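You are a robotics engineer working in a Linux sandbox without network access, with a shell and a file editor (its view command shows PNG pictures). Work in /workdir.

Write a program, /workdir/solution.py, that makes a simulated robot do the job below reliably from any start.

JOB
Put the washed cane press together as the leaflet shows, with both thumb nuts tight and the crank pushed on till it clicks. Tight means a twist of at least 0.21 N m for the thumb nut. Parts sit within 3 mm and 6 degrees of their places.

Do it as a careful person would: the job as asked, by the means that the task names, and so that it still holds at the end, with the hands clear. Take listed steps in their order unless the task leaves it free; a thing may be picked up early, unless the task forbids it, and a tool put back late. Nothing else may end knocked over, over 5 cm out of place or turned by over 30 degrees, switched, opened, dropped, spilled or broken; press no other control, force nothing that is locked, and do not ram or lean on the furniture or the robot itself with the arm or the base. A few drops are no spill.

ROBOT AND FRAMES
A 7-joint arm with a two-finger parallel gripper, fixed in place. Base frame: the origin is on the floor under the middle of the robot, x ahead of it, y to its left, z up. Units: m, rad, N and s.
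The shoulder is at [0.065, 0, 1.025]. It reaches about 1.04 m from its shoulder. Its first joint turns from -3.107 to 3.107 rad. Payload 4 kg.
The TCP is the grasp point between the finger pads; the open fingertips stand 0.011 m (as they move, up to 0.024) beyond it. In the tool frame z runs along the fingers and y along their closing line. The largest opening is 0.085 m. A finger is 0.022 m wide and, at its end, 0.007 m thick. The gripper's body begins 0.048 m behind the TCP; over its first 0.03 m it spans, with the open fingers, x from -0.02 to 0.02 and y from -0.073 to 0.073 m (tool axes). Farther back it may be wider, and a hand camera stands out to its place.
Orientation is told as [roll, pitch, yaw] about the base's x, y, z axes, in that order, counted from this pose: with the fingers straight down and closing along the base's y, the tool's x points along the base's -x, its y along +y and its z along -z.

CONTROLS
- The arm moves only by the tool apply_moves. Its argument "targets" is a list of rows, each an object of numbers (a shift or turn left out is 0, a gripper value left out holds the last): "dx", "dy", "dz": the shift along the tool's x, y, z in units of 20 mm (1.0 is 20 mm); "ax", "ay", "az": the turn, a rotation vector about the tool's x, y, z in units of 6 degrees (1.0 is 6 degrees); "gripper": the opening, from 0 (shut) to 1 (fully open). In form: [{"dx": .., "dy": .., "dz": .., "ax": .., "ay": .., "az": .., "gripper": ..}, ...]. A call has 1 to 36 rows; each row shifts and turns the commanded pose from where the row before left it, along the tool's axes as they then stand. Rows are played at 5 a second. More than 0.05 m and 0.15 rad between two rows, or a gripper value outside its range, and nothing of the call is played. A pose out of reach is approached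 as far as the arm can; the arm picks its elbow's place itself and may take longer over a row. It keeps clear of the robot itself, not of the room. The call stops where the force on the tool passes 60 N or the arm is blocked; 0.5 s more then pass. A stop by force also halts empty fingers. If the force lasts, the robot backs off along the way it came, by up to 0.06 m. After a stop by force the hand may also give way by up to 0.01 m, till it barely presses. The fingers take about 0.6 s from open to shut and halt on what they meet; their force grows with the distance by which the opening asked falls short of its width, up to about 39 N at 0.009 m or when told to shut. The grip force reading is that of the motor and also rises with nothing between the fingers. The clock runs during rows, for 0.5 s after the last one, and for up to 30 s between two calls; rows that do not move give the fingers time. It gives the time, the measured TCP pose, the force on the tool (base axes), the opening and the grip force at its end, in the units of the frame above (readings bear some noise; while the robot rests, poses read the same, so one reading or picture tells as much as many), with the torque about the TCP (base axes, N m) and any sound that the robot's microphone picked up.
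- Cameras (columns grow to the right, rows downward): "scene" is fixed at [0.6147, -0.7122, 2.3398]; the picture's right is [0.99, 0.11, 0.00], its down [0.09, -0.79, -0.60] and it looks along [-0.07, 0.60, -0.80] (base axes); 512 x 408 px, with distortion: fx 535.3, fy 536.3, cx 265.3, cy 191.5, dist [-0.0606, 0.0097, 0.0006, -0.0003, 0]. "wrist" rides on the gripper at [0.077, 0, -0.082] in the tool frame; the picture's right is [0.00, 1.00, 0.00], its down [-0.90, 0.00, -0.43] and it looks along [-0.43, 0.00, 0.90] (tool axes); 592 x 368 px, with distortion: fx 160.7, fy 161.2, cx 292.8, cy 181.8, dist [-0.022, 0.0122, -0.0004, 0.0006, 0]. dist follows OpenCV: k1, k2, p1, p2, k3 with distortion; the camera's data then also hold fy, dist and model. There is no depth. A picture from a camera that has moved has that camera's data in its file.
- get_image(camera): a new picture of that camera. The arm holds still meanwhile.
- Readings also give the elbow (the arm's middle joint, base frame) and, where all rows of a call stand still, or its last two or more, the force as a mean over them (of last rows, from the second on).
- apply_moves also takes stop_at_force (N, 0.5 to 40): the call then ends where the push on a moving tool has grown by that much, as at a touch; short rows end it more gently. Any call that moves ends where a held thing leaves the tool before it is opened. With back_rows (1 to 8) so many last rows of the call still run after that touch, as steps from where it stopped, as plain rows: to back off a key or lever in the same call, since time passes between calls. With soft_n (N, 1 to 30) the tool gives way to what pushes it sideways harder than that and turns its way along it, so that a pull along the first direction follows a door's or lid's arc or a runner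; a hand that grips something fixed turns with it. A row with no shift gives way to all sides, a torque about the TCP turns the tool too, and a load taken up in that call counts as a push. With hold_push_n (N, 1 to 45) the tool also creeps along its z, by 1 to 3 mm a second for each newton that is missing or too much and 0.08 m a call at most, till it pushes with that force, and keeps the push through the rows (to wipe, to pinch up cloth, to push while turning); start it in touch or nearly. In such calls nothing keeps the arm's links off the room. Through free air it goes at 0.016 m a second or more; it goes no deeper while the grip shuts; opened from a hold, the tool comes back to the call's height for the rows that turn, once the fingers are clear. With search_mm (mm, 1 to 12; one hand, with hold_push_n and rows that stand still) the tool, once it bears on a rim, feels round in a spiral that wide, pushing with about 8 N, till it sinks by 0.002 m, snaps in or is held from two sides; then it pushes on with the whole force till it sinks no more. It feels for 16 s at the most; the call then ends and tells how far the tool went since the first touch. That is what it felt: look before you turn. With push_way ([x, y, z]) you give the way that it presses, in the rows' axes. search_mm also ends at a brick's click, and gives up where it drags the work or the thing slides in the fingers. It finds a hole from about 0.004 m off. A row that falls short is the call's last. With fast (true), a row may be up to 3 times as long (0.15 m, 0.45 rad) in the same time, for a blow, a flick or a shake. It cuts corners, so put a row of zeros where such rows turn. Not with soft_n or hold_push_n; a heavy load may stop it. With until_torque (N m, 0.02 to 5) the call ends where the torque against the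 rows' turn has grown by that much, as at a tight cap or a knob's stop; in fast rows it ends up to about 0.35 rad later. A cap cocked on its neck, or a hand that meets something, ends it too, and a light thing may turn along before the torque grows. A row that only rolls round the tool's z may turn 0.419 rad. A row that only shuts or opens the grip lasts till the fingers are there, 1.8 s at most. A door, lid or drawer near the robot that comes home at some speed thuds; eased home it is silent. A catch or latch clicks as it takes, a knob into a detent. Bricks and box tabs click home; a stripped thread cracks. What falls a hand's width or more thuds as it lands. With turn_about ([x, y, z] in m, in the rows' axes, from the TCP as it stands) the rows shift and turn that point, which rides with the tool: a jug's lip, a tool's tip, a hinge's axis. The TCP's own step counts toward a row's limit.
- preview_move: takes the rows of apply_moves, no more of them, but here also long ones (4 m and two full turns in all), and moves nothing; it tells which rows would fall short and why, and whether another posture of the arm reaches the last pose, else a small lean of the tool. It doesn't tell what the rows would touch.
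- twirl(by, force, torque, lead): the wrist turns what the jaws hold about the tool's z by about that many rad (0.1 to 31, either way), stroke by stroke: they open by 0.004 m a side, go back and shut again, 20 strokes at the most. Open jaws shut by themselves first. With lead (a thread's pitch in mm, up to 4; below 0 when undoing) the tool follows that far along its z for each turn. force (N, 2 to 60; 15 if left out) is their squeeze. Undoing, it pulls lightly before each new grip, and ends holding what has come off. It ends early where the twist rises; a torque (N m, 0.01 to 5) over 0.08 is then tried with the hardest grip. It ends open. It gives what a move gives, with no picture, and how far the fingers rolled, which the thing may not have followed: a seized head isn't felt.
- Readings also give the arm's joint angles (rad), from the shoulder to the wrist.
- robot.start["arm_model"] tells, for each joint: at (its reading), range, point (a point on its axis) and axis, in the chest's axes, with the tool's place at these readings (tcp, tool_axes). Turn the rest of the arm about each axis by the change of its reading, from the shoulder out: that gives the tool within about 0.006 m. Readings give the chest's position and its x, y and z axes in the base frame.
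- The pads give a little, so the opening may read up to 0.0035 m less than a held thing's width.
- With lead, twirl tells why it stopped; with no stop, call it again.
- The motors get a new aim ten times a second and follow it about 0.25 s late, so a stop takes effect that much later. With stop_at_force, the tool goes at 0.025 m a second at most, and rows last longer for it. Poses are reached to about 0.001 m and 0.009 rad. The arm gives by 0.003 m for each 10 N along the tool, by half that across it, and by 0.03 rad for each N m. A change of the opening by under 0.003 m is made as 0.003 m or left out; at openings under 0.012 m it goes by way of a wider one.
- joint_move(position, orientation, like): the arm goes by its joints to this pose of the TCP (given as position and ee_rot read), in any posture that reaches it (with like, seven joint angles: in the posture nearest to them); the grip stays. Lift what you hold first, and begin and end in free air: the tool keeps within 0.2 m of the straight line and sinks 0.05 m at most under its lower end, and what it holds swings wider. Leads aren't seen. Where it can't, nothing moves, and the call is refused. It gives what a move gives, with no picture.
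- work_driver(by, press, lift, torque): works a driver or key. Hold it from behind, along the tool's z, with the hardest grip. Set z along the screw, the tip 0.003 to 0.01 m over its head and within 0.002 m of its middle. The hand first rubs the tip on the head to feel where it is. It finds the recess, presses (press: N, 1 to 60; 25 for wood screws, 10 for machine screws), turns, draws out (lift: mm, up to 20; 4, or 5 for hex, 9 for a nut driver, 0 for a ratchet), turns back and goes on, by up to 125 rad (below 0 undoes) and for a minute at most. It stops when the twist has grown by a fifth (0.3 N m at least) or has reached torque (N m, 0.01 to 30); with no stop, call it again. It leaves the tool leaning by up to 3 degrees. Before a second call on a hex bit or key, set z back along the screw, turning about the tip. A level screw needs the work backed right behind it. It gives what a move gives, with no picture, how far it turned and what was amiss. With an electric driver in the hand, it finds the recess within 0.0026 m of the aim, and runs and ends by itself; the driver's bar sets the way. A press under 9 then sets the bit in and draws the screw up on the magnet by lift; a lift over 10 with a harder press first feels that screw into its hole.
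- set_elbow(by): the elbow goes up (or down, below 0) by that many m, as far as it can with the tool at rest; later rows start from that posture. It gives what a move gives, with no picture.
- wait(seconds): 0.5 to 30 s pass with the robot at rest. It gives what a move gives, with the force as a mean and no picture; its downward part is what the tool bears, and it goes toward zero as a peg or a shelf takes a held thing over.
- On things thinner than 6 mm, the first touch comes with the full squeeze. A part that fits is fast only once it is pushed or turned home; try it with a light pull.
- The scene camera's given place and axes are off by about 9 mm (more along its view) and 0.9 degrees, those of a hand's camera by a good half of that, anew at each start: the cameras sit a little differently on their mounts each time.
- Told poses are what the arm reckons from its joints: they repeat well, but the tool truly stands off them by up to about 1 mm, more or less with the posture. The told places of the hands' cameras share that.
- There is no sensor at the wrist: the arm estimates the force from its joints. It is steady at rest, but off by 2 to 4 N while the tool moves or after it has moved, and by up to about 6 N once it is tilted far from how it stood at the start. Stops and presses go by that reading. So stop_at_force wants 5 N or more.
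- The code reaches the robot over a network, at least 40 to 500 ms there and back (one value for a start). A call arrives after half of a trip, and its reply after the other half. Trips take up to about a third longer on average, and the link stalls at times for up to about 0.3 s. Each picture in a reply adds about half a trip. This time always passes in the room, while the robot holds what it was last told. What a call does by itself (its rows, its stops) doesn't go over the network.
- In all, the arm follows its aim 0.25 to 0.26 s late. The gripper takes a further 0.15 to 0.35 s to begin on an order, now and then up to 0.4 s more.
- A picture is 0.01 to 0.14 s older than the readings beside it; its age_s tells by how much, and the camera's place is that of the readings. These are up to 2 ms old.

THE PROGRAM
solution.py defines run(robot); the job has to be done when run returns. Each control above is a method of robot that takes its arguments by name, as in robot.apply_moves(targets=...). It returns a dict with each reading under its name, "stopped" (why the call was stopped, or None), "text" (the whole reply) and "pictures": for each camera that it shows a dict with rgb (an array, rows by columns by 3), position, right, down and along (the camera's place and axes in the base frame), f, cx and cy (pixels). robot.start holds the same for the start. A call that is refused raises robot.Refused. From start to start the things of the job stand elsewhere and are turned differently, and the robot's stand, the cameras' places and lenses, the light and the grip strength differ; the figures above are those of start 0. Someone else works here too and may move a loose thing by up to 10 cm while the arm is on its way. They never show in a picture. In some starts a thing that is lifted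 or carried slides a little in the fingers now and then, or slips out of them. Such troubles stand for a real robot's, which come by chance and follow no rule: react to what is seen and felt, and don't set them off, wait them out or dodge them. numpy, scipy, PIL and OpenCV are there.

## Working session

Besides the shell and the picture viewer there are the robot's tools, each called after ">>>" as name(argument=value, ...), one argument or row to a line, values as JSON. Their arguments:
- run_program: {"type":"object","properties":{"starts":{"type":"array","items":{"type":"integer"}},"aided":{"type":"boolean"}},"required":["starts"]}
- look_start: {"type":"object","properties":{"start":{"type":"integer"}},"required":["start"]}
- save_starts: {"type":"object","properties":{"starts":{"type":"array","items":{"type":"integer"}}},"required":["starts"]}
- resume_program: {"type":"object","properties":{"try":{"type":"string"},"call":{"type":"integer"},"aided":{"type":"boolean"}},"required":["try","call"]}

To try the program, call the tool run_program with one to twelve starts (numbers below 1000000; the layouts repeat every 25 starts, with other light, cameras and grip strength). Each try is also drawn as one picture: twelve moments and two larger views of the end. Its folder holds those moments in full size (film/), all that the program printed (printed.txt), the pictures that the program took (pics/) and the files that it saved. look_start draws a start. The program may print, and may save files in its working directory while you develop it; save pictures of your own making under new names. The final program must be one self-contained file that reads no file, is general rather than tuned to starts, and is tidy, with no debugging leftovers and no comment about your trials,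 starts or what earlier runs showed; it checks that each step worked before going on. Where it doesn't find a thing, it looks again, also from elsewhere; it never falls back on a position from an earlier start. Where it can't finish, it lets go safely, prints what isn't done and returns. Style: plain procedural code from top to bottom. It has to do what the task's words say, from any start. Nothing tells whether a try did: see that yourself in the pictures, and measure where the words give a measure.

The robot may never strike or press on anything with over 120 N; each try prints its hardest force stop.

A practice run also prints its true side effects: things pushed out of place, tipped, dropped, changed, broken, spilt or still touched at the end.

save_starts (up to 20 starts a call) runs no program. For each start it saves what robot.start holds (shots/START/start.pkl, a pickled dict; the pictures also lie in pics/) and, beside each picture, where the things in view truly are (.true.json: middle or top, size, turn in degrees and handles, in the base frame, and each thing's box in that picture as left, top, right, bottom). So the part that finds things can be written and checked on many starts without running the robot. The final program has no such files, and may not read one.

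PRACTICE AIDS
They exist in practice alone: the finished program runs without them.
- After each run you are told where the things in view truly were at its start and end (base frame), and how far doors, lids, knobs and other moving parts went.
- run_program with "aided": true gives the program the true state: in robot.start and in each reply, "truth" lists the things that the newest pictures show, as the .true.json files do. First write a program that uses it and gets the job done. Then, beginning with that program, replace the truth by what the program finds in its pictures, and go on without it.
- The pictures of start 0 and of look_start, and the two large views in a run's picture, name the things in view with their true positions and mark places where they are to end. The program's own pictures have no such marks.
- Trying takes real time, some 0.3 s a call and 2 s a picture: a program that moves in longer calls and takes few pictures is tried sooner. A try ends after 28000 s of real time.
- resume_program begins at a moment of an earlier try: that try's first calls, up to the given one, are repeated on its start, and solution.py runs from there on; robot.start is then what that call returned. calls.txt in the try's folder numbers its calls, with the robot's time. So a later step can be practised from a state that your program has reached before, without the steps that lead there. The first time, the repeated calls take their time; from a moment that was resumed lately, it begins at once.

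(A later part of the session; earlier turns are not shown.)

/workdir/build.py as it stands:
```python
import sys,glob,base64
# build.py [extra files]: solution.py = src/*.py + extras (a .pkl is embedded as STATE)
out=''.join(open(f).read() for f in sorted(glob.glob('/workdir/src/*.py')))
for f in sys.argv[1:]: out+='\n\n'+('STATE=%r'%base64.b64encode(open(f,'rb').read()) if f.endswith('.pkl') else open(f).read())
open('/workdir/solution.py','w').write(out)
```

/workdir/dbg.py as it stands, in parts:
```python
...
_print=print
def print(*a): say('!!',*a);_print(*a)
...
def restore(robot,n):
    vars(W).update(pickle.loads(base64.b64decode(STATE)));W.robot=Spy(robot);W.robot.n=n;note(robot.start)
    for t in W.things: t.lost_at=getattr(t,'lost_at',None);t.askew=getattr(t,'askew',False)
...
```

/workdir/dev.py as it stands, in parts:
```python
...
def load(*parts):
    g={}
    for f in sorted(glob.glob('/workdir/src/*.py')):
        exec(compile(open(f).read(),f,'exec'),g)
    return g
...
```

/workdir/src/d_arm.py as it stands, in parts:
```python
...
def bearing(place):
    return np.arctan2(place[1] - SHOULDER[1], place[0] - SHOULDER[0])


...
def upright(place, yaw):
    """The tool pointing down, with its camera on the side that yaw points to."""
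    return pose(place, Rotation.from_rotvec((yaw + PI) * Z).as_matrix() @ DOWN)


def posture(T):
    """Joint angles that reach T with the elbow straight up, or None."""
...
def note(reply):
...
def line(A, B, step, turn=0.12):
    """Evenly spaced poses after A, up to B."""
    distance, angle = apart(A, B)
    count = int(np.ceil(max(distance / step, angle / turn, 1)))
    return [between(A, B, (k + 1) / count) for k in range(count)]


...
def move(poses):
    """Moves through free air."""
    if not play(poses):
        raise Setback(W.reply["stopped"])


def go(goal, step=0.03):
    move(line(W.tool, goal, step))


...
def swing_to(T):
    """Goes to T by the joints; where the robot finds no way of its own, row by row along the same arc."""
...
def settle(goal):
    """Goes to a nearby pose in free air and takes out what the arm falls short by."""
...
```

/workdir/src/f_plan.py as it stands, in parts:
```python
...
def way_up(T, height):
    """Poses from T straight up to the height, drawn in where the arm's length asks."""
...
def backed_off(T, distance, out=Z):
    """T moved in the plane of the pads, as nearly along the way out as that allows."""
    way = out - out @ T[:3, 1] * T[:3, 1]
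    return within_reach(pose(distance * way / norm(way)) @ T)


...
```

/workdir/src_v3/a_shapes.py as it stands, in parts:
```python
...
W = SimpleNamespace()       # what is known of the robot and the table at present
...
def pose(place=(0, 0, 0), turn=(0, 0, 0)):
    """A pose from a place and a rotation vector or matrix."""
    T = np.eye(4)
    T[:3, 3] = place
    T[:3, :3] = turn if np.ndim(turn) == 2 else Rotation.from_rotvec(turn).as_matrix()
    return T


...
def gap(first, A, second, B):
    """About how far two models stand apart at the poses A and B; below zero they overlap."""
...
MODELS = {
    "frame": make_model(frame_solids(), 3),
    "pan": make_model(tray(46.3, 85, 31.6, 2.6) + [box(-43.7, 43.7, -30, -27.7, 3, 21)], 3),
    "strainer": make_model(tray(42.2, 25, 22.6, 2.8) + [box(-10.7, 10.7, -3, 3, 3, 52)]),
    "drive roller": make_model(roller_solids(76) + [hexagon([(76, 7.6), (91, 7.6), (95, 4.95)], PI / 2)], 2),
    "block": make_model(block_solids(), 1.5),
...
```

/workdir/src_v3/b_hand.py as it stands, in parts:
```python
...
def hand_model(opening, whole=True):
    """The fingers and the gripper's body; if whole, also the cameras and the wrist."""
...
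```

>>> run_program(
  starts=[112,113,114,115,116,117],
)

```text
start 112: the program ran to its end; ended at 1214 s after 478 calls; force stops 0; side effects: none; picture: runs/027_start112/film.png
truly, at the start (base frame, m): juice pan middle [0.277, 0.473, 0.756], turned 135.0 degrees; pulp strainer middle [0.402, 0.556, 0.766], turned 148.0 degrees; drive roller middle [0.595, 0.242, 0.773], turned 106.0 degrees; bearing block middle [0.193, 0.544, 0.758], turned -88.0 degrees; bearing block middle [0.331, 0.197, 0.758], turned -159.0 degrees; pressure roller middle [0.647, 0.322, 0.773], turned 58.0 degrees; top yoke middle [0.33, 0.71, 0.77], turned -115.0 degrees; thumb nut middle [0.135, 0.411, 0.749], turned -144.0 degrees; thumb nut middle [0.223, 0.342, 0.749], turned 0.0 degrees; press crank middle [0.529, 0.119, 0.753], turned 61.0 degrees
truly, at the end (base frame, m): juice pan middle [0.439, 0.366, 0.768], turned -45.0 degrees; pulp strainer middle [0.4, 0.327, 0.782], turned 135.0 degrees; drive roller middle [0.469, 0.379, 0.855], turned -135.0 degrees; bearing block middle [0.498, 0.35, 0.881], turned 135.0 degrees; pressure roller middle [0.459, 0.39, 0.908], turned 45.0 degrees; top yoke middle [0.46, 0.39, 0.945], turned 135.0 degrees; thumb nut middle [0.518, 0.37, 0.955], turned 164.0 degrees; thumb nut middle [0.401, 0.408, 0.955], turned -28.0 degrees; press crank middle [0.548, 0.3, 0.814], turned -138.0 degrees; roller cradle middle [0.614, 0.285, 0.749], turned -41.0 degrees; leaflet middle [0.752, 0.459, 0.873], turned -50.0 degrees
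Setback: the nut doesn't sit in its place
Setback: the arm was blocked (hand on something outside); the commanded pose is now the measured one
The press is put together.

start 113: the program ran to its end; ended at 1457 s after 702 calls; force stops 0; side effects: none; picture: runs/027_start113/film.png
truly, at the start (base frame, m): juice pan middle [0.261, 0.343, 0.756], turned 118.0 degrees; pulp strainer middle [0.325, 0.514, 0.766], turned -71.0 degrees; drive roller middle [0.653, 0.174, 0.773], turned 97.0 degrees; bearing block middle [0.21, 0.483, 0.758], turned 176.0 degrees; bearing block middle [0.344, 0.208, 0.758], turned 31.0 degrees; pressure roller middle [0.717, 0.244, 0.773], turned 48.0 degrees; top yoke middle [0.246, 0.669, 0.77], turned 90.0 degrees; thumb nut middle [0.538, 0.58, 0.749], turned 117.0 degrees; thumb nut middle [0.127, 0.441, 0.749], turned -13.0 degrees; press crank middle [0.754, 0.032, 0.753], turned 37.0 degrees
truly, at the end (base frame, m): juice pan middle [0.474, 0.332, 0.768], turned -45.0 degrees; pulp strainer middle [0.436, 0.292, 0.782], turned 135.0 degrees; drive roller middle [0.504, 0.345, 0.855], turned 45.0 degrees; bearing block middle [0.456, 0.393, 0.881], turned 135.0 degrees; bearing block middle [0.534, 0.315, 0.881], turned -45.0 degrees; pressure roller middle [0.494, 0.353, 0.908], turned -135.0 degrees; top yoke middle [0.496, 0.353, 0.945], turned -45.0 degrees; thumb nut middle [0.554, 0.334, 0.955], turned 106.0 degrees; thumb nut middle [0.436, 0.373, 0.955], turned -74.0 degrees; press crank middle [0.583, 0.265, 0.814], turned -135.0 degrees; roller cradle middle [0.681, 0.213, 0.749], turned -51.0 degrees; leaflet middle [0.864, 0.343, 0.873], turned -46.0 degrees
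Setback: the block left the fingers
Setback: the block left the fingers
Setback: the crank left the fingers
Setback: the crank has slid too far in the fingers
Setback: the crank left the fingers
The press is put together.

start 114: the program ran to its end; ended at 1080 s after 479 calls; force stops 0; side effects: none; picture: runs/027_start114/film.png
truly, at the start (base frame, m): juice pan middle [0.223, 0.397, 0.756], turned 12.0 degrees; pulp strainer middle [0.473, 0.599, 0.766], turned -42.0 degrees; drive roller middle [0.516, 0.209, 0.773], turned 98.0 degrees; bearing block middle [0.405, 0.5, 0.758], turned 4.0 degrees; bearing block middle [0.325, 0.249, 0.758], turned -150.0 degrees; pressure roller middle [0.579, 0.28, 0.773], turned 49.0 degrees; top yoke middle [0.267, 0.677, 0.77], turned -29.0 degrees; thumb nut middle [0.191, 0.576, 0.749], turned 79.0 degrees; thumb nut middle [0.376, 0.551, 0.749], turned -52.0 degrees; press crank middle [0.591, 0.009, 0.753], turned 58.0 degrees
truly, at the end (base frame, m): juice pan middle [0.439, 0.366, 0.768], turned -45.0 degrees; pulp strainer middle [0.401, 0.326, 0.782], turned -45.0 degrees; drive roller middle [0.469, 0.38, 0.855], turned -135.0 degrees; bearing block middle [0.498, 0.35, 0.881], turned 135.0 degrees; pressure roller middle [0.459, 0.388, 0.908], turned 45.0 degrees; top yoke middle [0.46, 0.388, 0.945], turned 135.0 degrees; thumb nut middle [0.401, 0.408, 0.955], turned 19.0 degrees; thumb nut middle [0.518, 0.37, 0.955], turned -80.0 degrees; press crank middle [0.548, 0.3, 0.814], turned -136.0 degrees; roller cradle middle [0.541, 0.249, 0.749], turned -50.0 degrees; leaflet middle [0.802, 0.388, 0.873], turned -31.0 degrees
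The press is put together.

start 115: the program ran to its end; ended at 1030 s after 475 calls; force stops 0; side effects: none; picture: runs/027_start115/film.png
truly, at the start (base frame, m): juice pan middle [0.284, 0.348, 0.756], turned 130.0 degrees; pulp strainer middle [0.51, 0.525, 0.766], turned -106.0 degrees; drive roller middle [0.662, 0.186, 0.773], turned 109.0 degrees; bearing block middle [0.492, 0.1, 0.758], turned 57.0 degrees; bearing block middle [0.532, 0.221, 0.758], turned 105.0 degrees; pressure roller middle [0.709, 0.268, 0.773], turned 60.0 degrees; top yoke middle [0.181, 0.653, 0.77], turned 14.0 degrees; thumb nut middle [0.198, 0.387, 0.749], turned -48.0 degrees; thumb nut middle [0.178, 0.477, 0.749], turned -102.0 degrees; press crank middle [0.68, -0.013, 0.753], turned 28.0 degrees
truly, at the end (base frame, m): juice pan middle [0.474, 0.332, 0.768], turned -45.0 degrees; pulp strainer middle [0.435, 0.291, 0.782], turned 135.0 degrees; drive roller middle [0.504, 0.344, 0.855], turned -135.0 degrees; bearing block middle [0.455, 0.392, 0.881], turned 135.0 degrees; bearing block middle [0.533, 0.315, 0.881], turned 135.0 degrees; pressure roller middle [0.495, 0.354, 0.908], turned -135.0 degrees; top yoke middle [0.496, 0.354, 0.945], turned -45.0 degrees; thumb nut middle [0.436, 0.373, 0.955], turned -74.0 degrees; thumb nut middle [0.554, 0.334, 0.955], turned -154.0 degrees; press crank middle [0.585, 0.266, 0.814], turned 45.0 degrees; roller cradle middle [0.678, 0.23, 0.749], turned -39.0 degrees; leaflet middle [0.899, 0.323, 0.873], turned -48.0 degrees
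The press is put together.

start 116: the program ran to its end; ended at 1092 s after 495 calls; force stops 0; side effects: none; picture: runs/027_start116/film.png
truly, at the start (base frame, m): juice pan middle [0.297, 0.326, 0.756], turned -123.0 degrees; pulp strainer middle [0.55, 0.459, 0.766], turned 134.0 degrees; drive roller middle [0.542, 0.099, 0.773], turned 105.0 degrees; bearing block middle [0.153, 0.425, 0.758], turned 80.0 degrees; bearing block middle [0.378, 0.152, 0.758], turned -143.0 degrees; pressure roller middle [0.595, 0.178, 0.773], turned 57.0 degrees; top yoke middle [0.123, 0.595, 0.767], turned -154.0 degrees; thumb nut middle [0.361, 0.485, 0.749], turned -23.0 degrees; thumb nut middle [0.489, 0.645, 0.749], turned 102.0 degrees; press crank middle [0.696, -0.007, 0.753], turned 35.0 degrees
truly, at the end (base frame, m): juice pan middle [0.508, 0.298, 0.768], turned -45.0 degrees; pulp strainer middle [0.469, 0.258, 0.782], turned 135.0 degrees; drive roller middle [0.539, 0.309, 0.855], turned -135.0 degrees; bearing block middle [0.569, 0.28, 0.881], turned 135.0 degrees; bearing block middle [0.491, 0.357, 0.881], turned -45.0 degrees; pressure roller middle [0.53, 0.319, 0.908], turned 45.0 degrees; top yoke middle [0.53, 0.317, 0.945], turned 135.0 degrees; thumb nut middle [0.472, 0.337, 0.955], turned -42.0 degrees; thumb nut middle [0.589, 0.299, 0.955], turned 47.0 degrees; press crank middle [0.62, 0.231, 0.814], turned 45.0 degrees; roller cradle middle [0.562, 0.143, 0.749], turned -42.0 degrees; leaflet middle [0.902, 0.198, 0.873], turned -62.0 degrees
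The press is put together.

start 117: the program ran to its end; ended at 1085 s after 449 calls; force stops 1, the hardest at 60 N; side effects: none; picture: runs/027_start117/film.png
truly, at the start (base frame, m): juice pan middle [0.385, 0.16, 0.756], turned -83.0 degrees; pulp strainer middle [0.369, 0.036, 0.766], turned -141.0 degrees; drive roller middle [0.482, -0.298, 0.773], turned 40.0 degrees; bearing block middle [0.365, -0.316, 0.758], turned -60.0 degrees; bearing block middle [0.344, -0.099, 0.758], turned 107.0 degrees; pressure roller middle [0.575, -0.314, 0.773], turned -9.0 degrees; top yoke middle [0.623, 0.133, 0.766], turned -102.0 degrees; thumb nut middle [0.544, 0.003, 0.749], turned -171.0 degrees; thumb nut middle [0.5, 0.317, 0.749], turned -100.0 degrees; press crank middle [0.505, -0.504, 0.753], turned 23.0 degrees; roller cradle middle [0.53, -0.3, 0.749], turned -108.0 degrees
truly, at the end (base frame, m): juice pan middle [0.52, -0.101, 0.768], turned -90.0 degrees; pulp strainer middle [0.465, -0.101, 0.782], turned 90.0 degrees; drive roller middle [0.55, -0.113, 0.855], turned 180.0 degrees; bearing block middle [0.55, -0.154, 0.881], turned -90.0 degrees; bearing block middle [0.55, -0.044, 0.881], turned 90.0 degrees; pressure roller middle [0.551, -0.099, 0.908], turned 0.0 degrees; top yoke middle [0.55, -0.1, 0.945], turned -90.0 degrees; thumb nut middle [0.522, -0.045, 0.955], turned 46.0 degrees; thumb nut middle [0.578, -0.155, 0.955], turned -166.0 degrees; press crank middle [0.549, -0.226, 0.814], turned 180.0 degrees; roller cradle middle [0.53, -0.299, 0.749], turned -108.0 degrees; leaflet middle [0.774, -0.314, 0.873], turned -93.0 degrees
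Setback: stopped in row 4: the force on the tool passed its limit at 60 N (the readings are from after the stop); the commanded pose is now the measured one
The press is put together.
```

```bash
cd /workdir; python rep.py 027 | cut -c1-230
```

```text
## 027_start112
== block 150 t 287.9
  held[37] #183 0.38 moved [0.0, -0.0, -0.0] [-0.0, 0.0, 0.0] open 22.8 -
== block 187 t 352.4
  moved[39] yoke rest -
  search [40 41] True [yoke r 0.63]
  close_in[39..41] False -
== nut 361 t 807.9
  held[75] #393 0.41 moved [0.0, -0.1, 0.3] [-0.0, -0.2, 0.0] open 29.6 -
  #397 twirl {'by': 31, 'force': 15, 'torque': 0.32, 'lead': 1.25} the arm has no room for the strokes [0.9, 5.5, 2.7] {'fingers rolled': 3.246, 'strokes': 7}
!! Setback: the nut doesn't sit in its place
  #400 joint_move {} the arm was blocked (hand on something outside); the commanded pose is [-9.2, -6.6, 1.3] {'stops so far': 1}
!! Setback: the arm was blocked (hand on something outside); the commanded pose is now the measured one
== crank 422 t 1113.1
  crank[87] -0.1 mm -8.4 deg -
  crank[88] -0.3 mm -0.4 deg -
!! The press is put together.
== end 478 t 1214.0
## 027_start113
  search [1 2 3 4 5 6 7 8 9 10] False [yoke 0.6 strain 0.51 crank 0.61 pan 0.47 pressu 0.49 drive  0.44 block 0.62 block 0.52 nut 0.69 nut 0.67 cradle 0.59 yoke r 0.58]
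== pan 34 t 76.4
  held[14] #53 0.58 WIDE [0.9, -0.1, 6.8] [-0.9, -0.2, 0.2] open 2.7 -
== block 149 t 257.7
  #181 apply_moves {'stop_at_force': 9} stopped in row 10: the force on the tool changed by as much as was ask [-1.8, 0.3, 2.3] {}
  #182 apply_moves {'hold_push_n': 8, 'search_mm': 4} stopped in row 3: it sank and bears again, or is held from two sides;  [-0.1, 0.4, 3.2] {'the tool went since the first touch': [-0.0009, -0.0006,
== block 189 t 316.0
  #209 joint_move {} the held thing left the tool; the commanded pose is now the measured o [2.3, -2.7, 1.4] {'heard': 'thud'}
!! Setback: the block left the fingers
  search [42 43] True [block 0.39]
  #236 apply_moves {} stopped in row 5: the held thing left the tool; the commanded pose is  [-0.4, 0.1, -0.4] {}
!! Setback: the block left the fingers
  search [47 48] True [block 0.43]
  plan block None
  plan block ([0.0, 0.0, 18.0], [0.0, 1.0, 0.0], 'lean 36/54', False, '[-248.7, -98.8, -0.0][0.0, -0.0, 75.3]')
!! refused joint_move it found no way there; nothing moved [ 1.12  0.55 -0.04  1.38  0.41  1.71  0.65] [ 1.69  0.26  0.    2.1   1.31  0.87 -2.14]
== pressure roller 322 t 521.1
  held[67] #354 0.37 moved [-0.1, -0.2, -0.1] [0.0, -0.3, -0.5] open 47.6 -
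== yoke 358 t 569.0
  close_in[69..70] False -
  close_in[71..72] False -
== nut 458 t 878.2
  held[92] #492 0.40 moved [-0.0, 0.1, -0.1] [-0.0, 0.1, -0.0] open 30.8 -
== crank 500 t 1100.6
  #529 apply_moves {} stopped in row 5: the held thing left the tool; the commanded pose is  [-0.5, 0.3, 0.1] {}
!! Setback: the crank left the fingers
  search [101 102] True [crank 0.67]
!! refused joint_move it found no way there; nothing moved [ 0.24  0.75 -0.02  0.72  0.3   1.8   1.17] [ 0.17  0.44  0.    1.42 -0.66  1.1  -0.62]
  held[106] #568 0.64 WIDE [0.5, -1.3, 26.5] [15.4, -22.4, -1.6] open 24.8 -
!! Setback: the crank has slid too far in the fingers
  #614 apply_moves {} stopped in row 9: the held thing left the tool; the commanded pose is  [-0.5, 1.4, 1.8] {'heard': 'thud, thud'}
!! Setback: the crank left the fingers
  search [117 118] True [crank 0.36]
  search [121 122] True [crank 0.7]
  close_in[119..122] False -
  held[125] #672 0.58 WIDE [-1.4, -1.0, -0.4] [-1.5, 1.0, -1.0] open 26.0 -
  crank[128] -0.9 mm 6.1 deg -
  crank[129] -1.5 mm -0.7 deg -
!! The press is put together.
== end 700 t 1456.8
## 027_start114
  search [1 2 3 4 5 6 7 8 9 10] False [yoke 0.61 strain 0.58 crank 0.62 pan 0.55 pressu 0.55 drive  0.41 block 0.56 block 0.43 nut 0.76 nut 0.67 cradle 0.44 yoke r 0.58]
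== pan 34 t 73.8
  search [13 14] True [pan 0.55]
  close_in[11..14] False -
== yoke 289 t 441.3
  close_in[57..58] False -
== crank 423 t 1000.6
  crank[87] -0.8 mm 5.1 deg -
  crank[88] -0.6 mm -0.5 deg -
!! The press is put together.
== end 479 t 1080.3
## 027_start115
  search [1 2 3 4 5 6 7 8 9 10] False [yoke 0.61 strain 0.58 crank 0.65 pan 0.52 pressu 0.54 drive  0.48 block 0.42 block 0.38 nut 0.75 nut 0.67 cradle 0.63 yoke r 0.59]
== block 153 t 260.8
  held[37] #185 0.31 moved [0.0, 0.0, -0.2] [-0.0, -0.0, 0.1] open 22.7 -
  seated[38] False 0.50 [1.2, -10.8, -6.6][0.1, 0.3, -0.4] -
== block 204 t 334.0
  search [44 45] True [block 0.45]
  close_in[42..45] False -
  held[51] #256 0.29 moved [0.0, 0.0, 0.0] [0.0, -0.0, -0.0] open 22.7 -
== crank 419 t 950.9
  crank[88] -0.7 mm 2.5 deg -
  crank[89] -0.9 mm 2.8 deg -
!! The press is put together.
== end 475 t 1030.1
## 027_start116
  search [1 2 3 4 5 6 7 8 9 10] False [yoke 0.53 strain 0.54 crank 0.61 pan 0.5 pressu 0.51 drive  0.49 block 0.46 block 0.32 nut 0.65 nut 0.61 cradle 0.3 yoke r 0.64]
== block 156 t 266.4
  held[37] #187 0.37 moved [-0.0, 0.2, -0.1] [0.0, -0.0, -0.0] open 22.7 -
== block 191 t 315.8
  close_in[39..40] False -
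  search [43 44] True [block 0.32]
  close_in[41..44] False -
  held[50] #258 0.34 moved [0.0, 0.0, -0.1] [-0.0, 0.0, -0.0] open 23.1 -
  seated[51] False 0.60 [-1.7, -9.0, 0.5][-0.1, -2.3, 1.8] -
== crank 437 t 1006.7
  crank[90] -1.1 mm 2.7 deg -
  crank[91] -0.8 mm 2.9 deg -
!! The press is put together.
== end 495 t 1091.8
## 027_start117
  search [1 2 3 4 5 6 7 8 9 10] False [yoke 0.67 strain 0.58 crank 0.64 pan 0.57 pressu 0.57 drive  0.5 block 0.54 block 0.44 nut 0.72 nut 0.67 cradle 0.57 yoke r 0.32]
== crank 387 t 976.1
  crank[81] -0.3 mm -8.3 deg -
  #431 apply_moves {} stopped in row 4: the force on the tool passed its limit at 60 N (the  [2.2, -0.1, -0.2] {'stops so far': '1, the hardest at 60 N'}
!! Setback: stopped in row 4: the force on the tool passed its limit at 60 N (the readings are from after the stop); the commanded pose is now the measured one
  crank[82] -0.4 mm -8.1 deg -
  crank[83] -0.4 mm -1.4 deg -
!! The press is put together.
== end 449 t 1084.8
```

View /workdir/runs/027_start112/film.png

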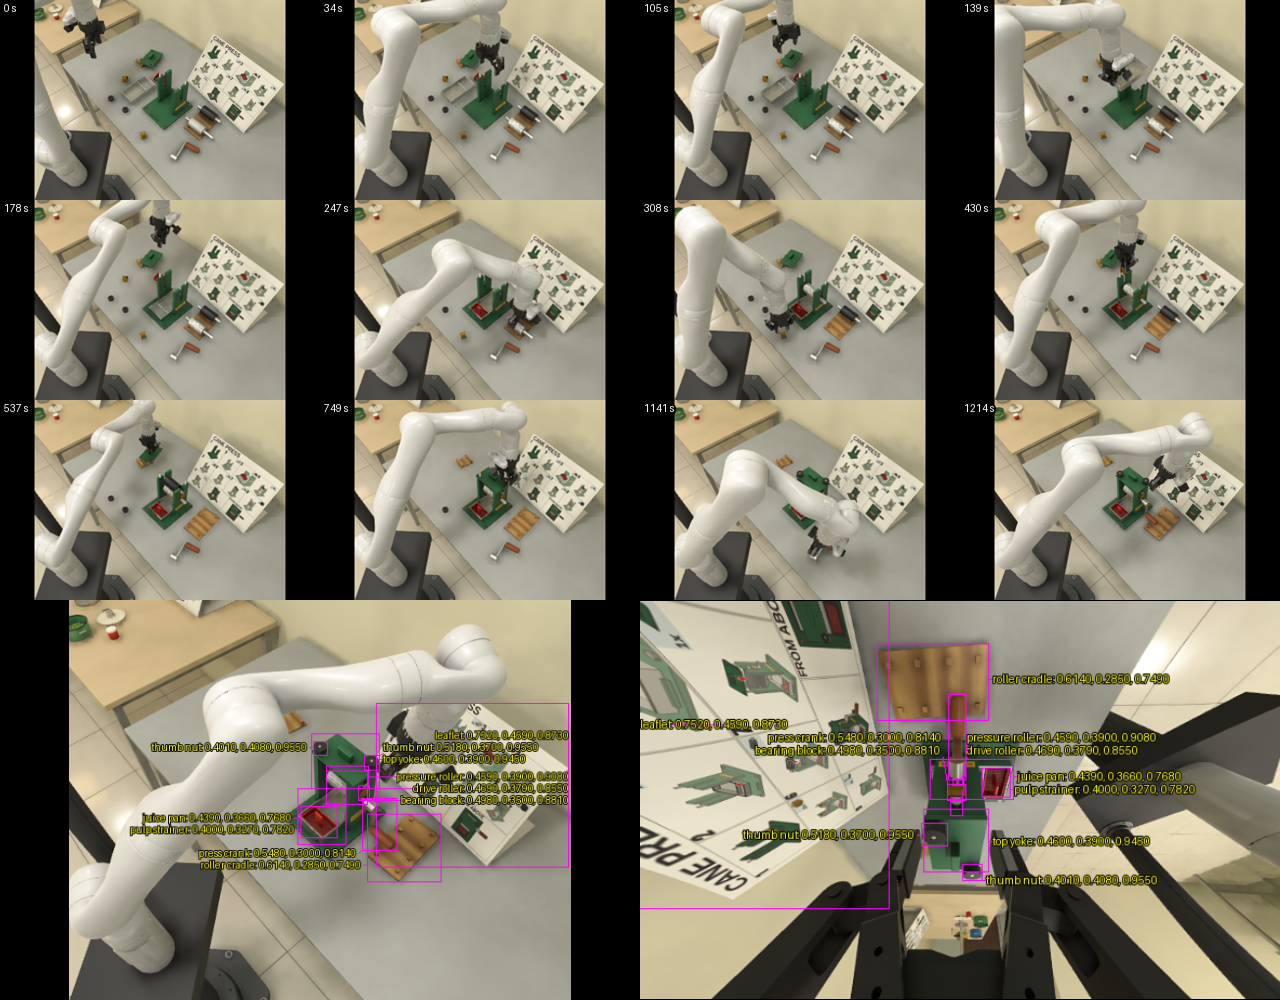

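```bash
cd /workdir && grep -n -A22 "== nut 361" runs/027_start112/log.txt | cut -c1-250; sed -n 392,404p runs/027_start112/calls.txt | cut -c1-330; echo; grep -A16 "== crank" runs/027_start117/log.txt | cut -c1-250; sed -n 422,449p runs/027_start117/calls.txt | cut -c1-200
```

```text
89:== nut 361 t 807.9
90-  plan nut ([0.0, 0.0, 11.0], [-0.9, 0.5, 0.0], 'lean 0/0', True, '[-55.0, -28.0, 213.0][0.0, -0.0, 30.0]')
91-  close_in[70..71] True -
92-  held[72] #380 0.62 moved [-0.0, 0.0, -0.1] [0.0, -0.0, 0.0] open 30.8 -
93-  held[73] #385 0.54 moved [-0.0, 0.0, -0.1] [-0.0, -0.2, 0.0] open 30.8 -
94-  held[74] #388 0.53 moved [0.0, 0.0, -0.0] [-0.0, 0.0, 0.0] open 30.8 -
95-  #391 apply_moves {'stop_at_force': 6} stopped in row 10: the force on the tool changed by as much as was ask [1.0, -0.8, 0.6] {}
96-  held[75] #393 0.41 moved [0.0, -0.1, 0.3] [-0.0, -0.2, 0.0] open 29.6 -
97-  put [0.0, 0.7, 0.5][-0.1, 0.1, -0.1]
98-  #396 twirl {'by': 31, 'force': 15, 'torque': 0.32, 'lead': 1.25}  [0.7, 0.0, 0.0] {'fingers rolled': 15.882, 'strokes': 6}
99-  #397 twirl {'by': 31, 'force': 15, 'torque': 0.32, 'lead': 1.25} the arm has no room for the strokes [0.9, 5.5, 2.7] {'fingers rolled': 3.246, 'strokes': 7}
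100-!! Setback: the nut doesn't sit in its place
101-  #400 joint_move {} the arm was blocked (hand on something outside); the commanded pose is [-9.2, -6.6, 1.3] {'stops so far': 1}
102-!! Setback: the arm was blocked (hand on something outside); the commanded pose is now the measured one
103-  seated[78] True 0.59 [0.1, 0.3, -2.6][-0.0, 0.0, 0.0] -
104-  #418 twirl {'by': 31, 'force': 15, 'torque': 0.32, 'lead': 1.25}  [0.7, -0.4, 1.0] {'stops so far': 1, 'fingers rolled': 17.453, 'strokes': 6}
105-  #419 twirl {'by': 31, 'force': 15, 'torque': 0.32, 'lead': 1.25} the twist at the wrist rose to the torque asked for [0.2, 0.9, 0.7] {'stops so far': 1, 'fingers rolled': 2.635, 'strokes': 3}
106-  seated[79] True 0.62 [0.1, 0.2, -0.1][0.0, -0.0, -0.0] -
107-== crank 422 t 1113.1
108-  shaft roll -22.3
109-  plan crank ([5.0, 0.0, 0.0], [0.0, 1.0, 0.0], 'lean 18/28', True, '[76.5, 0.0, 115.0][-22.3, 0.0, -0.0]')
110-  close_in[82..83] True -
111-  held[84] #448 0.53 moved [-0.3, 0.2, -0.1] [-0.1, 0.0, 0.0] open 26.0 -
392 857.1 s wait
393 857.5 s get_image
394 859.8 s apply_moves
395 860.8 s apply_moves
396 925.6 s twirl
397 976.5 s twirl
398 977.6 s apply_moves
399 978.6 s apply_moves
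400 981.5 s joint_move
401 984.0 s apply_moves
402 985.4 s apply_moves
403 990.7 s joint_move
404 991.7 s apply_moves

== crank 387 t 976.1
  shaft roll -23.6
  plan crank ([5.0, 0.0, 0.0], [0.0, 1.0, 0.0], 'lean 18/29', True, '[76.5, -0.0, 115.0][-23.6, -0.0, 0.0]')
  close_in[76..77] True -
  held[78] #413 0.51 moved [-0.3, 0.1, 0.0] [-0.2, 0.1, -0.1] open 26.0 -
  held[79] #418 0.50 moved [0.1, 0.2, -0.1] [0.1, -0.0, 0.2] open 26.0 -
  held[80] #421 0.50 moved [-0.1, -0.1, 0.1] [-0.1, -0.1, -0.1] open 26.0 -
  #425 apply_moves {'hold_push_n': 8, 'search_mm': 4} stopped in row 3: it sank and bears again, or is held from two sides;  [3.6, 1.1, -2.2] {'the tool went since the first touch': [0.002, 0.0067, 0.0001], 'heard': 'snap'}
  #426 apply_moves {'hold_push_n': 1}  [3.5, -2.2, -1.3] {}
  crank[81] -0.3 mm -8.3 deg -
  #431 apply_moves {} stopped in row 4: the force on the tool passed its limit at 60 N (the  [2.2, -0.1, -0.2] {'stops so far': '1, the hardest at 60 N'}
!! Setback: stopped in row 4: the force on the tool passed its limit at 60 N (the readings are from after the stop); the commanded pose is now the measured one
  crank[82] -0.4 mm -8.1 deg -
  crank[83] -0.4 mm -1.4 deg -
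!! The press is put together.
== end 449 t 1084.8
422 1037.4 s apply_moves
423 1038.4 s apply_moves
424 1039.3 s apply_moves
425 1047.4 s apply_moves
426 1049.0 s apply_moves
427 1051.8 s apply_moves
428 1053.3 s apply_moves
429 1054.5 s wait
430 1054.7 s get_image
431 1057.0 s apply_moves
432 1058.5 s apply_moves
433 1060.4 s joint_move
434 1062.0 s apply_moves
435 1063.2 s wait
436 1063.4 s get_image
437 1065.9 s apply_moves
438 1066.8 s joint_move
439 1068.5 s apply_moves
440 1070.6 s apply_moves
441 1071.7 s apply_moves
442 1074.8 s apply_moves
443 1076.9 s apply_moves
444 1078.8 s apply_moves
445 1079.8 s apply_moves
446 1080.9 s apply_moves
447 1082.1 s wait
448 1082.3 s get_image
449 1084.8 s apply_moves
```

```bash
cd /workdir && cat > t35.py <<'EOF'
from dev import *
np.set_printoptions(suppress=True,precision=3,linewidth=150)
vars(W).update(pickle.load(open('runs/027_start117/state_387.pkl','rb')))
L=pickle.load(open('runs/027_start117/log.pkl','rb'))
for k in (80,81,82):
    T=L[k]['tool'];print(k,(inv(W.frame)@T),posture(T))
T=L[81]['tool']
way=way_up(T,W.table+.27)
for P in way:
    print((inv(W.frame)@P)[:3,3],posture(P),[(t.kind,round(gap(hand_model(.04),P,MODELS[t.kind],t.pose),4)) for t in W.things if t.pose is not None and gap(hand_model(.04),P,MODELS[t.kind],t.pose)<.03])
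print()
vars(W).update(pickle.load(open('runs/027_start112/state_361.pkl','rb')))
L=pickle.load(open('runs/027_start112/log.pkl','rb'))
for k in (69,75,76,77,78,79):
    T=L[k]['tool'];print(k,(inv(W.frame)@T)[:3].ravel(),posture(T))
print([(t.kind,(inv(W.frame)@t.pose)[:3,3]) for t in W.things if t.pose is not None])
EOF
python t35.py; ls runs/027_start117/film | tr '\n' ' '
```

```text
80 [[ 0.951  0.002 -0.31   0.106]
 [-0.119 -0.92  -0.372  0.006]
 [-0.286  0.391 -0.875  0.129]
 [ 0.     0.     0.     1.   ]] [-0.459  1.106  0.     0.703 -0.118  1.826 -1.177]
81 [[ 0.931  0.001 -0.364  0.098]
 [-0.152 -0.907 -0.392  0.021]
 [-0.331  0.421 -0.845  0.161]
 [ 0.     0.     0.     1.   ]] None
82 [[ 0.956  0.001 -0.293  0.141]
 [ 0.    -1.    -0.004 -0.   ]
 [-0.293  0.004 -0.956  0.16 ]
 [ 0.     0.     0.     1.   ]] [-0.595  0.801  0.     1.167 -0.248  1.353 -0.901]
[0.093 0.011 0.161] [-0.457  1.134  0.     0.568 -0.169  1.98  -1.221] [('frame', np.float64(0.0109)), ('yoke', np.float64(0.01)), ('pressure roller', np.float64(0.0091)), ('drive roller', np.float64(0.0107)), ('block', np.float64(0.0063)), ('nut', np.float64(0.0149))]
[ 0.088 -0.     0.188] [-0.457  1.069  0.     0.624 -0.169  1.99  -1.223] [('frame', np.float64(0.0067)), ('yoke', np.float64(0.0039)), ('pressure roller', np.float64(0.0035)), ('drive roller', np.float64(0.0288)), ('block', np.float64(0.0044)), ('nut', np.float64(0.0077))]
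[ 0.079 -0.018  0.215] [-0.457  0.98   0.     0.728 -0.168  1.975 -1.22 ] [('frame', np.float64(0.0013)), ('yoke', np.float64(-0.0034)), ('pressure roller', np.float64(0.0069)), ('block', np.float64(0.0203)), ('nut', np.float64(-0.0025))]
[ 0.072 -0.032  0.243] [-0.457  0.913  0.     0.781 -0.169  1.989 -1.223] [('frame', np.float64(0.0099)), ('yoke', np.float64(0.0027)), ('pressure roller', np.float64(0.0208)), ('nut', np.float64(0.0128))]
[ 0.062 -0.054  0.27 ] [-0.457  0.825  0.     0.872 -0.169  1.986 -1.222] [('frame', np.float64(0.0283)), ('yoke', np.float64(0.0197))]

69 [ 0.794 -0.608  0.006  0.056 -0.608 -0.794 -0.008  0.028  0.01   0.003 -1.     0.266] [ 0.681  0.72   0.     0.933  0.007  1.496 -2.121]
75 [ 0.006  1.     0.005 -0.055  1.    -0.006  0.004 -0.028  0.004  0.005 -1.     0.241] [ 0.878  0.574  0.     1.28   0.005  1.285 -0.101]
76 [ 0.998  0.063  0.    -0.055  0.063 -0.998 -0.001 -0.028 -0.     0.001 -1.     0.27 ] [ 0.874  0.561  0.     1.209 -0.     1.374 -1.598]
77 [-0.086  0.996  0.001 -0.054  0.996  0.086  0.001 -0.028  0.001  0.001 -1.     0.27 ] [ 0.874  0.559  0.     1.211  0.001  1.371 -0.004]
78 [-0.993 -0.116 -0.    -0.055 -0.116  0.993  0.003 -0.027 -0.     0.003 -1.     0.27 ] [ 0.875  0.56   0.     1.21  -0.     1.37   1.597]
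79 [ 0.953 -0.303 -0.009 -0.055 -0.303 -0.953  0.003 -0.028 -0.009 -0.001 -1.     0.268] [ 0.869  0.557  0.     1.222 -0.009  1.359 -1.962]
[('frame', array([0., 0., 0.])), ('leaflet', array([0.157, 0.258, 0.001])), ('yoke', array([0.   , 0.001, 0.199])), ('strainer', array([ 0.001, -0.086,  0.016])), ('crank', array([ 0.204, -0.195,  0.013])), ('pan', array([ 0.001, -0.03 ,  0.012])), ('pressure roller', array([0.   , 0.   , 0.168])), ('drive roller', array([ 0.   , -0.001,  0.115])), ('block', array([0.055, 0.   , 0.123])), ('block', array([-0.055,  0.   ,  0.123])), ('nut', array([0.055, 0.028, 0.206])), ('nut', array([-0.134, -0.2  , -0.   ])), ('cradle', array([ 0.183,  0.038, -0.   ])), ('yoke rest', array([-0.344,  0.098, -0.   ]))]
00_0s.png 01_36s.png 02_104s.png 03_130s.png 04_162s.png 05_201s.png 06_281s.png 07_347s.png 08_432s.png 09_593s.png 10_973s.png 11_1085s.png 
```

```bash
cd /workdir && cat > ex15.py <<'EOF'
def run(robot):
    def sh(tag,r): _print(tag,np.round(r['joint angles'],2),np.round(r['position'],4),np.round(r['ee_rot'],3),r['elbow'],r['stopped'],r.get('fingers rolled'),r.get('strokes'),r['force'])
    sh('start',robot.start)
    for k in range(3):
        r=robot.twirl(by=31, force=15, torque=0.32, lead=1.25);sh('twirl',r)
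        if r['stopped']: _print(r['text'][:600])
EOF
python build.py dbg.py ex15.py && echo ok
```

```text
ok
```

>>> resume_program(
  try="027_start112",
  call=395,
)

```text
start 112: the program ran to its end; ended at 994 s after 3 calls; force stops 0; side effects: mill yoke is still touched; picture: runs/028_start112/film.png
truly, at the start (base frame, m): juice pan middle [0.277, 0.473, 0.756], turned 135.0 degrees; pulp strainer middle [0.402, 0.556, 0.766], turned 148.0 degrees; drive roller middle [0.595, 0.242, 0.773], turned 106.0 degrees; bearing block middle [0.193, 0.544, 0.758], turned -88.0 degrees; bearing block middle [0.331, 0.197, 0.758], turned -159.0 degrees; pressure roller middle [0.647, 0.322, 0.773], turned 58.0 degrees; top yoke middle [0.33, 0.71, 0.77], turned -115.0 degrees; thumb nut middle [0.135, 0.411, 0.749], turned -144.0 degrees; thumb nut middle [0.223, 0.342, 0.749], turned 0.0 degrees; press crank middle [0.529, 0.119, 0.753], turned 61.0 degrees
truly, at the end (base frame, m): juice pan middle [0.439, 0.366, 0.768], turned -45.0 degrees; pulp strainer middle [0.4, 0.327, 0.782], turned 135.0 degrees; drive roller middle [0.469, 0.378, 0.855], turned 45.0 degrees; bearing block middle [0.499, 0.35, 0.881], turned 135.0 degrees; pressure roller middle [0.46, 0.389, 0.908], turned -135.0 degrees; top yoke middle [0.461, 0.389, 0.945], turned 135.0 degrees; thumb nut middle [0.518, 0.37, 0.955], turned 165.0 degrees; thumb nut middle [0.401, 0.408, 0.959], turned -62.0 degrees; press crank middle [0.529, 0.119, 0.753], turned 61.0 degrees; roller cradle middle [0.614, 0.285, 0.749], turned -41.0 degrees; yoke rest middle [0.285, 0.701, 0.752], turned -53.0 degrees; leaflet middle [0.752, 0.459, 0.873], turned -50.0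 degrees
start [ 0.87  0.58 -0.    1.28  0.    1.29 -0.09] [0.4004 0.4076 0.9796] [-0.002 -0.002 -2.363] [0.212, 0.1719, 1.3769] None None None [0.0, 0.1, -0.4]
twirl [ 1.3   0.65  0.78  1.32 -0.46  1.34 -3.07] [0.4009 0.4078 0.9759] [ 0.003 -0.009  0.597] [0.137, 0.2468, 1.357] None 15.882 6 [0.7, 0.0, 0.0]
twirl [ 1.48  1.23  1.94  1.32 -1.3   1.99 -3.08] [0.4007 0.4078 0.975 ] [ 0.004 -0.002  0.099] [0.111, 0.395, 1.1619] the arm has no room for the strokes 3.246 7 [0.9, 5.5, 2.7]
t: 976.5
position: [0.4007, 0.4078, 0.975]
ee_rot: [0.004, -0.002, 0.099]
force: [0.9, 5.5, 2.7]
wrist_torque: [-0.13, -0.09, 0.1]
opening: 0.032
grasp_force: 43.4
joint angles: [1.477, 1.225, 1.936, 1.319, -1.302, 1.991, -3.077]
elbow: [0.111, 0.395, 1.1619]
chest position: [0.0, 0.0001, 1.0248]
chest axes: [[1.0, 0.0, 0.0], [0.0, 1.0, -0.0001], [0.0, 0.0001, 1.0]]
fingers rolled: 3.246
strokes: 7
stopped: the arm has no room for the strokes
twirl [ 1.57  0.92  1.45  1.36 -0.91  1.61 -0.14] [0.3743 0.4142 0.97  ] [ 0.004 -0.011 -3.045] [0.073, 0.3391, 1.275] the grip shut on nothing 0.0 0 [0.2, -0.8, 0.6]
t: 993.7
position: [0.3743, 0.4142, 0.97]
ee_rot: [0.004, -0.011, -3.045]
force: [0.2, -0.8, 0.6]
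mean force: [0.23, -0.78, 1.24]
wrist_torque: [0.08, 0.19, -0.06]
opening: 0.0
grasp_force: 34.9
joint angles: [1.566, 0.92, 1.449, 1.361, -0.909, 1.614, -0.138]
elbow: [0.073, 0.3391, 1.275]
chest position: [0.0, 0.0, 1.0248]
chest axes: [[1.0, 0.0, 0.0], [0.0, 1.0, 0.0], [0.0, 0.0, 1.0]]
fingers rolled: 0.0
strokes: 0
stopped: the grip shut on nothing
```

```bash
cd /workdir && grep -h twirl runs/027*/log.txt | sed 's/.*lead.: 1.25}//' | cut -c1-140; cat > ex15.py <<'EOF'
def run(robot):
    def sh(tag,r): _print(tag,np.round(r['joint angles'],2),np.round(r['position'],4),r['stopped'],r.get('fingers rolled'),r.get('strokes'),r['force'],r['t'])
    restore(robot,395);W.held=None
    sh('start',robot.start)
    over=upright(W.tool[:3,3],bearing(W.tool[:3,3])+1.45)
    go(backed_off(W.tool,.025),.01);settle(pose(.025*Z)@over);go(over,.005);sh('over',W.reply)
    for k in range(4):
        r=robot.twirl(by=31, force=15, torque=0.32, lead=1.25);sh('twirl',r)
        if r['stopped']: break
EOF
python build.py runs/027_start112/state_361.pkl dbg.py ex15.py && echo ok
```

```text
  [0.9, -0.6, 0.1] {'fingers rolled': 15.708, 'strokes': 6}
  [-0.1, 0.9, 0.9] {'fingers rolled': 12.566, 'strokes': 5}
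 the twist at the wrist rose to the torque asked for [0.5, -0.5, 0.5] {'fingers rolled': 8.954, 'strokes': 5}
  [0.7, 0.0, 0.0] {'fingers rolled': 15.882, 'strokes': 6}
 the arm has no room for the strokes [0.9, 5.5, 2.7] {'fingers rolled': 3.246, 'strokes': 7}
  [0.7, -0.4, 1.0] {'stops so far': 1, 'fingers rolled': 17.453, 'strokes': 6}
 the twist at the wrist rose to the torque asked for [0.2, 0.9, 0.7] {'stops so far': 1, 'fingers rolled': 2.635, 'strokes': 3}
  [-1.0, 0.6, 0.7] {'fingers rolled': 15.882, 'strokes': 6}
  [-0.7, 0.5, 1.1] {'fingers rolled': 12.392, 'strokes': 5}
 the twist at the wrist rose to the torque asked for [0.0, -0.3, 0.7] {'fingers rolled': 9.425, 'strokes': 6}
  [0.0, 0.2, 1.4] {'fingers rolled': 15.882, 'strokes': 6}
  [-0.1, 0.5, 0.2] {'fingers rolled': 15.708, 'strokes': 6}
 the twist at the wrist rose to the torque asked for [-1.1, -0.2, 0.1] {'fingers rolled': 5.847, 'strokes': 4}
  [1.3, -0.1, -1.5] {'fingers rolled': 15.708, 'strokes': 6}
  [-3.0, 0.3, 0.5] {'fingers rolled': 12.566, 'strokes': 5}
 the twist at the wrist rose to the torque asked for [-1.6, 0.1, -1.9] {'fingers rolled': 9.634, 'strokes': 6}
  [-1.5, -0.4, -0.6] {'fingers rolled': 15.882, 'strokes': 6}
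  [-0.4, 0.3, -1.3] {'fingers rolled': 12.566, 'strokes': 5}
  [0.3, -0.9, -1.3] {'fingers rolled': 8.744, 'strokes': 7}
 the twist at the wrist rose to the torque asked for [-0.9, 0.6, -2.3] {'fingers rolled': 0.192, 'strokes': 2}
  [-0.3, -0.5, -0.8] {'fingers rolled': 15.882, 'strokes': 6}
  [-1.6, -0.1, 1.0] {'fingers rolled': 12.392, 'strokes': 5}
 the twist at the wrist rose to the torque asked for [-0.6, -0.2, -1.2] {'fingers rolled': 8.954, 'strokes': 5}
  [-0.1, 0.1, -2.4] {'fingers rolled': 15.882, 'strokes': 6}
  [-0.4, -0.1, -1.5] {'fingers rolled': 12.566, 'strokes': 5}
 the twist at the wrist rose to the torque asked for [-0.2, 0.1, -0.4] {'fingers rolled': 8.762, 'strokes': 5}
  [-0.6, 0.7, -1.3] {'fingers rolled': 15.359, 'strokes': 6}
  [0.1, 0.3, 0.7] {'fingers rolled': 12.566, 'strokes': 5}
 the twist at the wrist rose to the torque asked for [-0.3, 1.0, 0.6] {'fingers rolled': 10.123, 'strokes': 6}
  [-0.9, 0.6, 0.7] {'fingers rolled': 16.057, 'strokes': 6}
  [-0.8, 2.5, 0.5] {'fingers rolled': 12.566, 'strokes': 5}
 the twist at the wrist rose to the torque asked for [0.5, 0.2, 0.5] {'fingers rolled': 8.727, 'strokes': 5}
  [0.9, 0.5, 1.0] {'fingers rolled': 15.708, 'strokes': 6}
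  [0.1, -0.1, -0.5] {'fingers rolled': 12.566, 'strokes': 5}
 the twist at the wrist rose to the torque asked for [0.5, -0.1, 0.8] {'fingers rolled': 9.634, 'strokes': 6}
  [0.6, 0.1, 0.8] {'fingers rolled': 15.882, 'strokes': 6}
  [0.7, 0.0, 1.4] {'fingers rolled': 12.566, 'strokes': 5}
 the twist at the wrist rose to the torque asked for [0.0, 0.3, 0.9] {'fingers rolled': 9.634, 'strokes': 6}
ok
```

>>> resume_program(
  try="027_start112",
  call=395,
)

```text
start 112: the program ran to its end; ended at 939 s after 5 calls; force stops 0; side effects: mill yoke is still touched; picture: runs/029_start112/film.png
truly, at the start (base frame, m): juice pan middle [0.277, 0.473, 0.756], turned 135.0 degrees; pulp strainer middle [0.402, 0.556, 0.766], turned 148.0 degrees; drive roller middle [0.595, 0.242, 0.773], turned 106.0 degrees; bearing block middle [0.193, 0.544, 0.758], turned -88.0 degrees; bearing block middle [0.331, 0.197, 0.758], turned -159.0 degrees; pressure roller middle [0.647, 0.322, 0.773], turned 58.0 degrees; top yoke middle [0.33, 0.71, 0.77], turned -115.0 degrees; thumb nut middle [0.135, 0.411, 0.749], turned -144.0 degrees; thumb nut middle [0.223, 0.342, 0.749], turned 0.0 degrees; press crank middle [0.529, 0.119, 0.753], turned 61.0 degrees
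truly, at the end (base frame, m): juice pan middle [0.439, 0.366, 0.768], turned -45.0 degrees; pulp strainer middle [0.4, 0.327, 0.782], turned 135.0 degrees; drive roller middle [0.469, 0.378, 0.855], turned 45.0 degrees; bearing block middle [0.499, 0.35, 0.881], turned 135.0 degrees; pressure roller middle [0.46, 0.389, 0.908], turned -135.0 degrees; top yoke middle [0.46, 0.39, 0.945], turned 135.0 degrees; thumb nut middle [0.518, 0.37, 0.955], turned 164.0 degrees; thumb nut middle [0.401, 0.408, 0.961], turned 169.0 degrees; press crank middle [0.529, 0.119, 0.753], turned 61.0 degrees; roller cradle middle [0.614, 0.285, 0.749], turned -41.0 degrees; yoke rest middle [0.285, 0.701, 0.752], turned -53.0 degrees; leaflet middle [0.752, 0.459, 0.873], turned -50.0 degrees
start [ 0.87  0.58 -0.    1.28  0.    1.29 -0.09] [0.4004 0.4076 0.9796] None None None [0.0, 0.1, -0.4] 860.8
over [ 0.66  0.61 -0.37  1.27  0.21  1.3   1.29] [0.4004 0.4076 0.9797] None None None [1.1, -0.6, 0.3] 868.7
twirl [ 1.54  0.82  1.28  1.39 -0.8   1.51 -0.06] [0.3702 0.4127 0.9692] the grip shut on nothing 8.814 8 [1.4, 0.9, 1.1] 938.6
```

```bash
cd /workdir && cat > ex15.py <<'EOF'
def run(robot):
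    def sh(tag,r): _print(tag,np.round(r['joint angles'],2),np.round(r['position'],4),r['stopped'],r.get('fingers rolled'),r.get('strokes'),r['force'],r['t'])
    restore(robot,395);W.held=None
    sh('start',robot.start)
    for by in (1,1,1,2,2,2.5,2.5,5):
        r=robot.twirl(by=by, force=15, torque=0.32, lead=1.25);sh('twirl %s'%by,r)
        if r['stopped']: break
    note(r)
    go(backed_off(W.tool,.03),.01)
    for j in (0,-1.2,1.2,-1.2,1.2,-1.2,1.2):
        T=upright(W.tool[:3,3],bearing(W.tool[:3,3])+j)
        if j==0: swing_to(pose(.02*Z)@T)
        else: move(line(W.tool,T,.03,.4))
        sh('roll %s'%j,W.reply)
EOF
python build.py runs/027_start112/state_361.pkl dbg.py ex15.py && echo ok
```

```text
ok
```

>>> resume_program(
  try="027_start112",
  call=395,
)

```text
start 112: the program ran to its end; ended at 1019 s after 16 calls; force stops 0; side effects: none; picture: runs/030_start112/film.png
truly, at the start (base frame, m): juice pan middle [0.277, 0.473, 0.756], turned 135.0 degrees; pulp strainer middle [0.402, 0.556, 0.766], turned 148.0 degrees; drive roller middle [0.595, 0.242, 0.773], turned 106.0 degrees; bearing block middle [0.193, 0.544, 0.758], turned -88.0 degrees; bearing block middle [0.331, 0.197, 0.758], turned -159.0 degrees; pressure roller middle [0.647, 0.322, 0.773], turned 58.0 degrees; top yoke middle [0.33, 0.71, 0.77], turned -115.0 degrees; thumb nut middle [0.135, 0.411, 0.749], turned -144.0 degrees; thumb nut middle [0.223, 0.342, 0.749], turned 0.0 degrees; press crank middle [0.529, 0.119, 0.753], turned 61.0 degrees
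truly, at the end (base frame, m): juice pan middle [0.439, 0.366, 0.768], turned -45.0 degrees; pulp strainer middle [0.4, 0.327, 0.782], turned 135.0 degrees; drive roller middle [0.469, 0.378, 0.855], turned 45.0 degrees; bearing block middle [0.421, 0.427, 0.881], turned -45.0 degrees; bearing block middle [0.499, 0.35, 0.881], turned 135.0 degrees; pressure roller middle [0.46, 0.389, 0.908], turned -135.0 degrees; top yoke middle [0.46, 0.39, 0.945], turned 135.0 degrees; thumb nut middle [0.518, 0.37, 0.955], turned 164.0 degrees; thumb nut middle [0.401, 0.408, 0.959], turned 86.0 degrees; press crank middle [0.529, 0.119, 0.753], turned 61.0 degrees; roller cradle middle [0.614, 0.285, 0.749], turned -41.0 degrees; leaflet middle [0.752, 0.459, 0.873], turned -50.0 degrees; yoke rest middle [0.285, 0.701, 0.752], turned -53.0 degrees
start [ 0.87  0.58 -0.    1.28  0.    1.29 -0.09] [0.4004 0.4076 0.9796] None None None [0.0, 0.1, -0.4] 860.8
twirl 1 [ 0.96  0.58  0.16  1.28 -0.09  1.29 -1.02] [0.4004 0.408  0.9793] None 0.995 1 [0.4, -0.9, 1.1] 867.7
twirl 1 [ 1.06  0.59  0.34  1.28 -0.19  1.3  -1.95] [0.4007 0.4082 0.9792] None 0.995 1 [1.1, 0.0, 0.4] 874.7
twirl 1 [ 1.18  0.61  0.55  1.29 -0.32  1.33 -2.85] [0.4011 0.4081 0.9791] None 0.995 1 [0.5, 0.1, 0.7] 881.3
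twirl 2 [ 1.15  0.6   0.51  1.29 -0.3   1.32 -2.76] [0.4006 0.4073 0.979 ] None 2.007 2 [0.7, 0.8, 0.1] 903.2
twirl 2 [ 1.13  0.6   0.47  1.29 -0.28  1.32 -2.67] [0.401  0.4077 0.979 ] None 2.007 2 [0.9, 0.7, 0.2] 926.0
twirl 2.5 [ 1.2   0.62  0.6   1.3  -0.35  1.33 -2.99] [0.3996 0.4075 0.9784] None 2.496 2 [0.3, -0.6, 1.6] 942.9
twirl 2.5 [ 1.2   0.61  0.59  1.3  -0.35  1.32 -2.35] [0.4005 0.4072 0.9787] None 2.496 3 [0.7, -0.5, -0.2] 967.3
twirl 5 [ 0.98  0.57  0.19  1.3  -0.11  1.28 -1.23] [0.4008 0.4078 0.9778] None 4.992 3 [0.6, -0.6, 0.6] 998.3
roll 0 [ 0.85  0.55 -0.04  1.17  0.01  1.42 -0.01] [0.4008 0.4072 1.0276] None None None [0.4, -0.2, 0.2] 1004.5
roll -1.2 [ 1.34  0.66  0.94  1.19 -0.52  1.53 -0.83] [0.4001 0.4075 1.0285] None None None [0.4, 0.3, 0.1] 1006.2
roll 1.2 [ 0.44  0.71 -0.92  1.14  0.55  1.53  0.83] [0.4016 0.4075 1.029 ] None None None [1.2, 0.1, 1.6] 1008.8
roll -1.2 [ 1.34  0.66  0.93  1.19 -0.52  1.53 -0.83] [0.4    0.4075 1.0278] None None None [0.0, 0.4, 0.6] 1011.3
roll 1.2 [ 0.44  0.7  -0.92  1.15  0.55  1.52  0.83] [0.4008 0.4071 1.0279] None None None [-0.3, -0.1, -0.2] 1013.9
roll -1.2 [ 1.34  0.66  0.94  1.19 -0.52  1.53 -0.82] [0.4002 0.4078 1.0283] None None None [0.9, -0.1, 0.8] 1016.5
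roll 1.2 [ 0.44  0.71 -0.92  1.14  0.55  1.53  0.83] [0.4007 0.4072 1.0277] None None None [0.7, 0.1, 1.0] 1019.1
```

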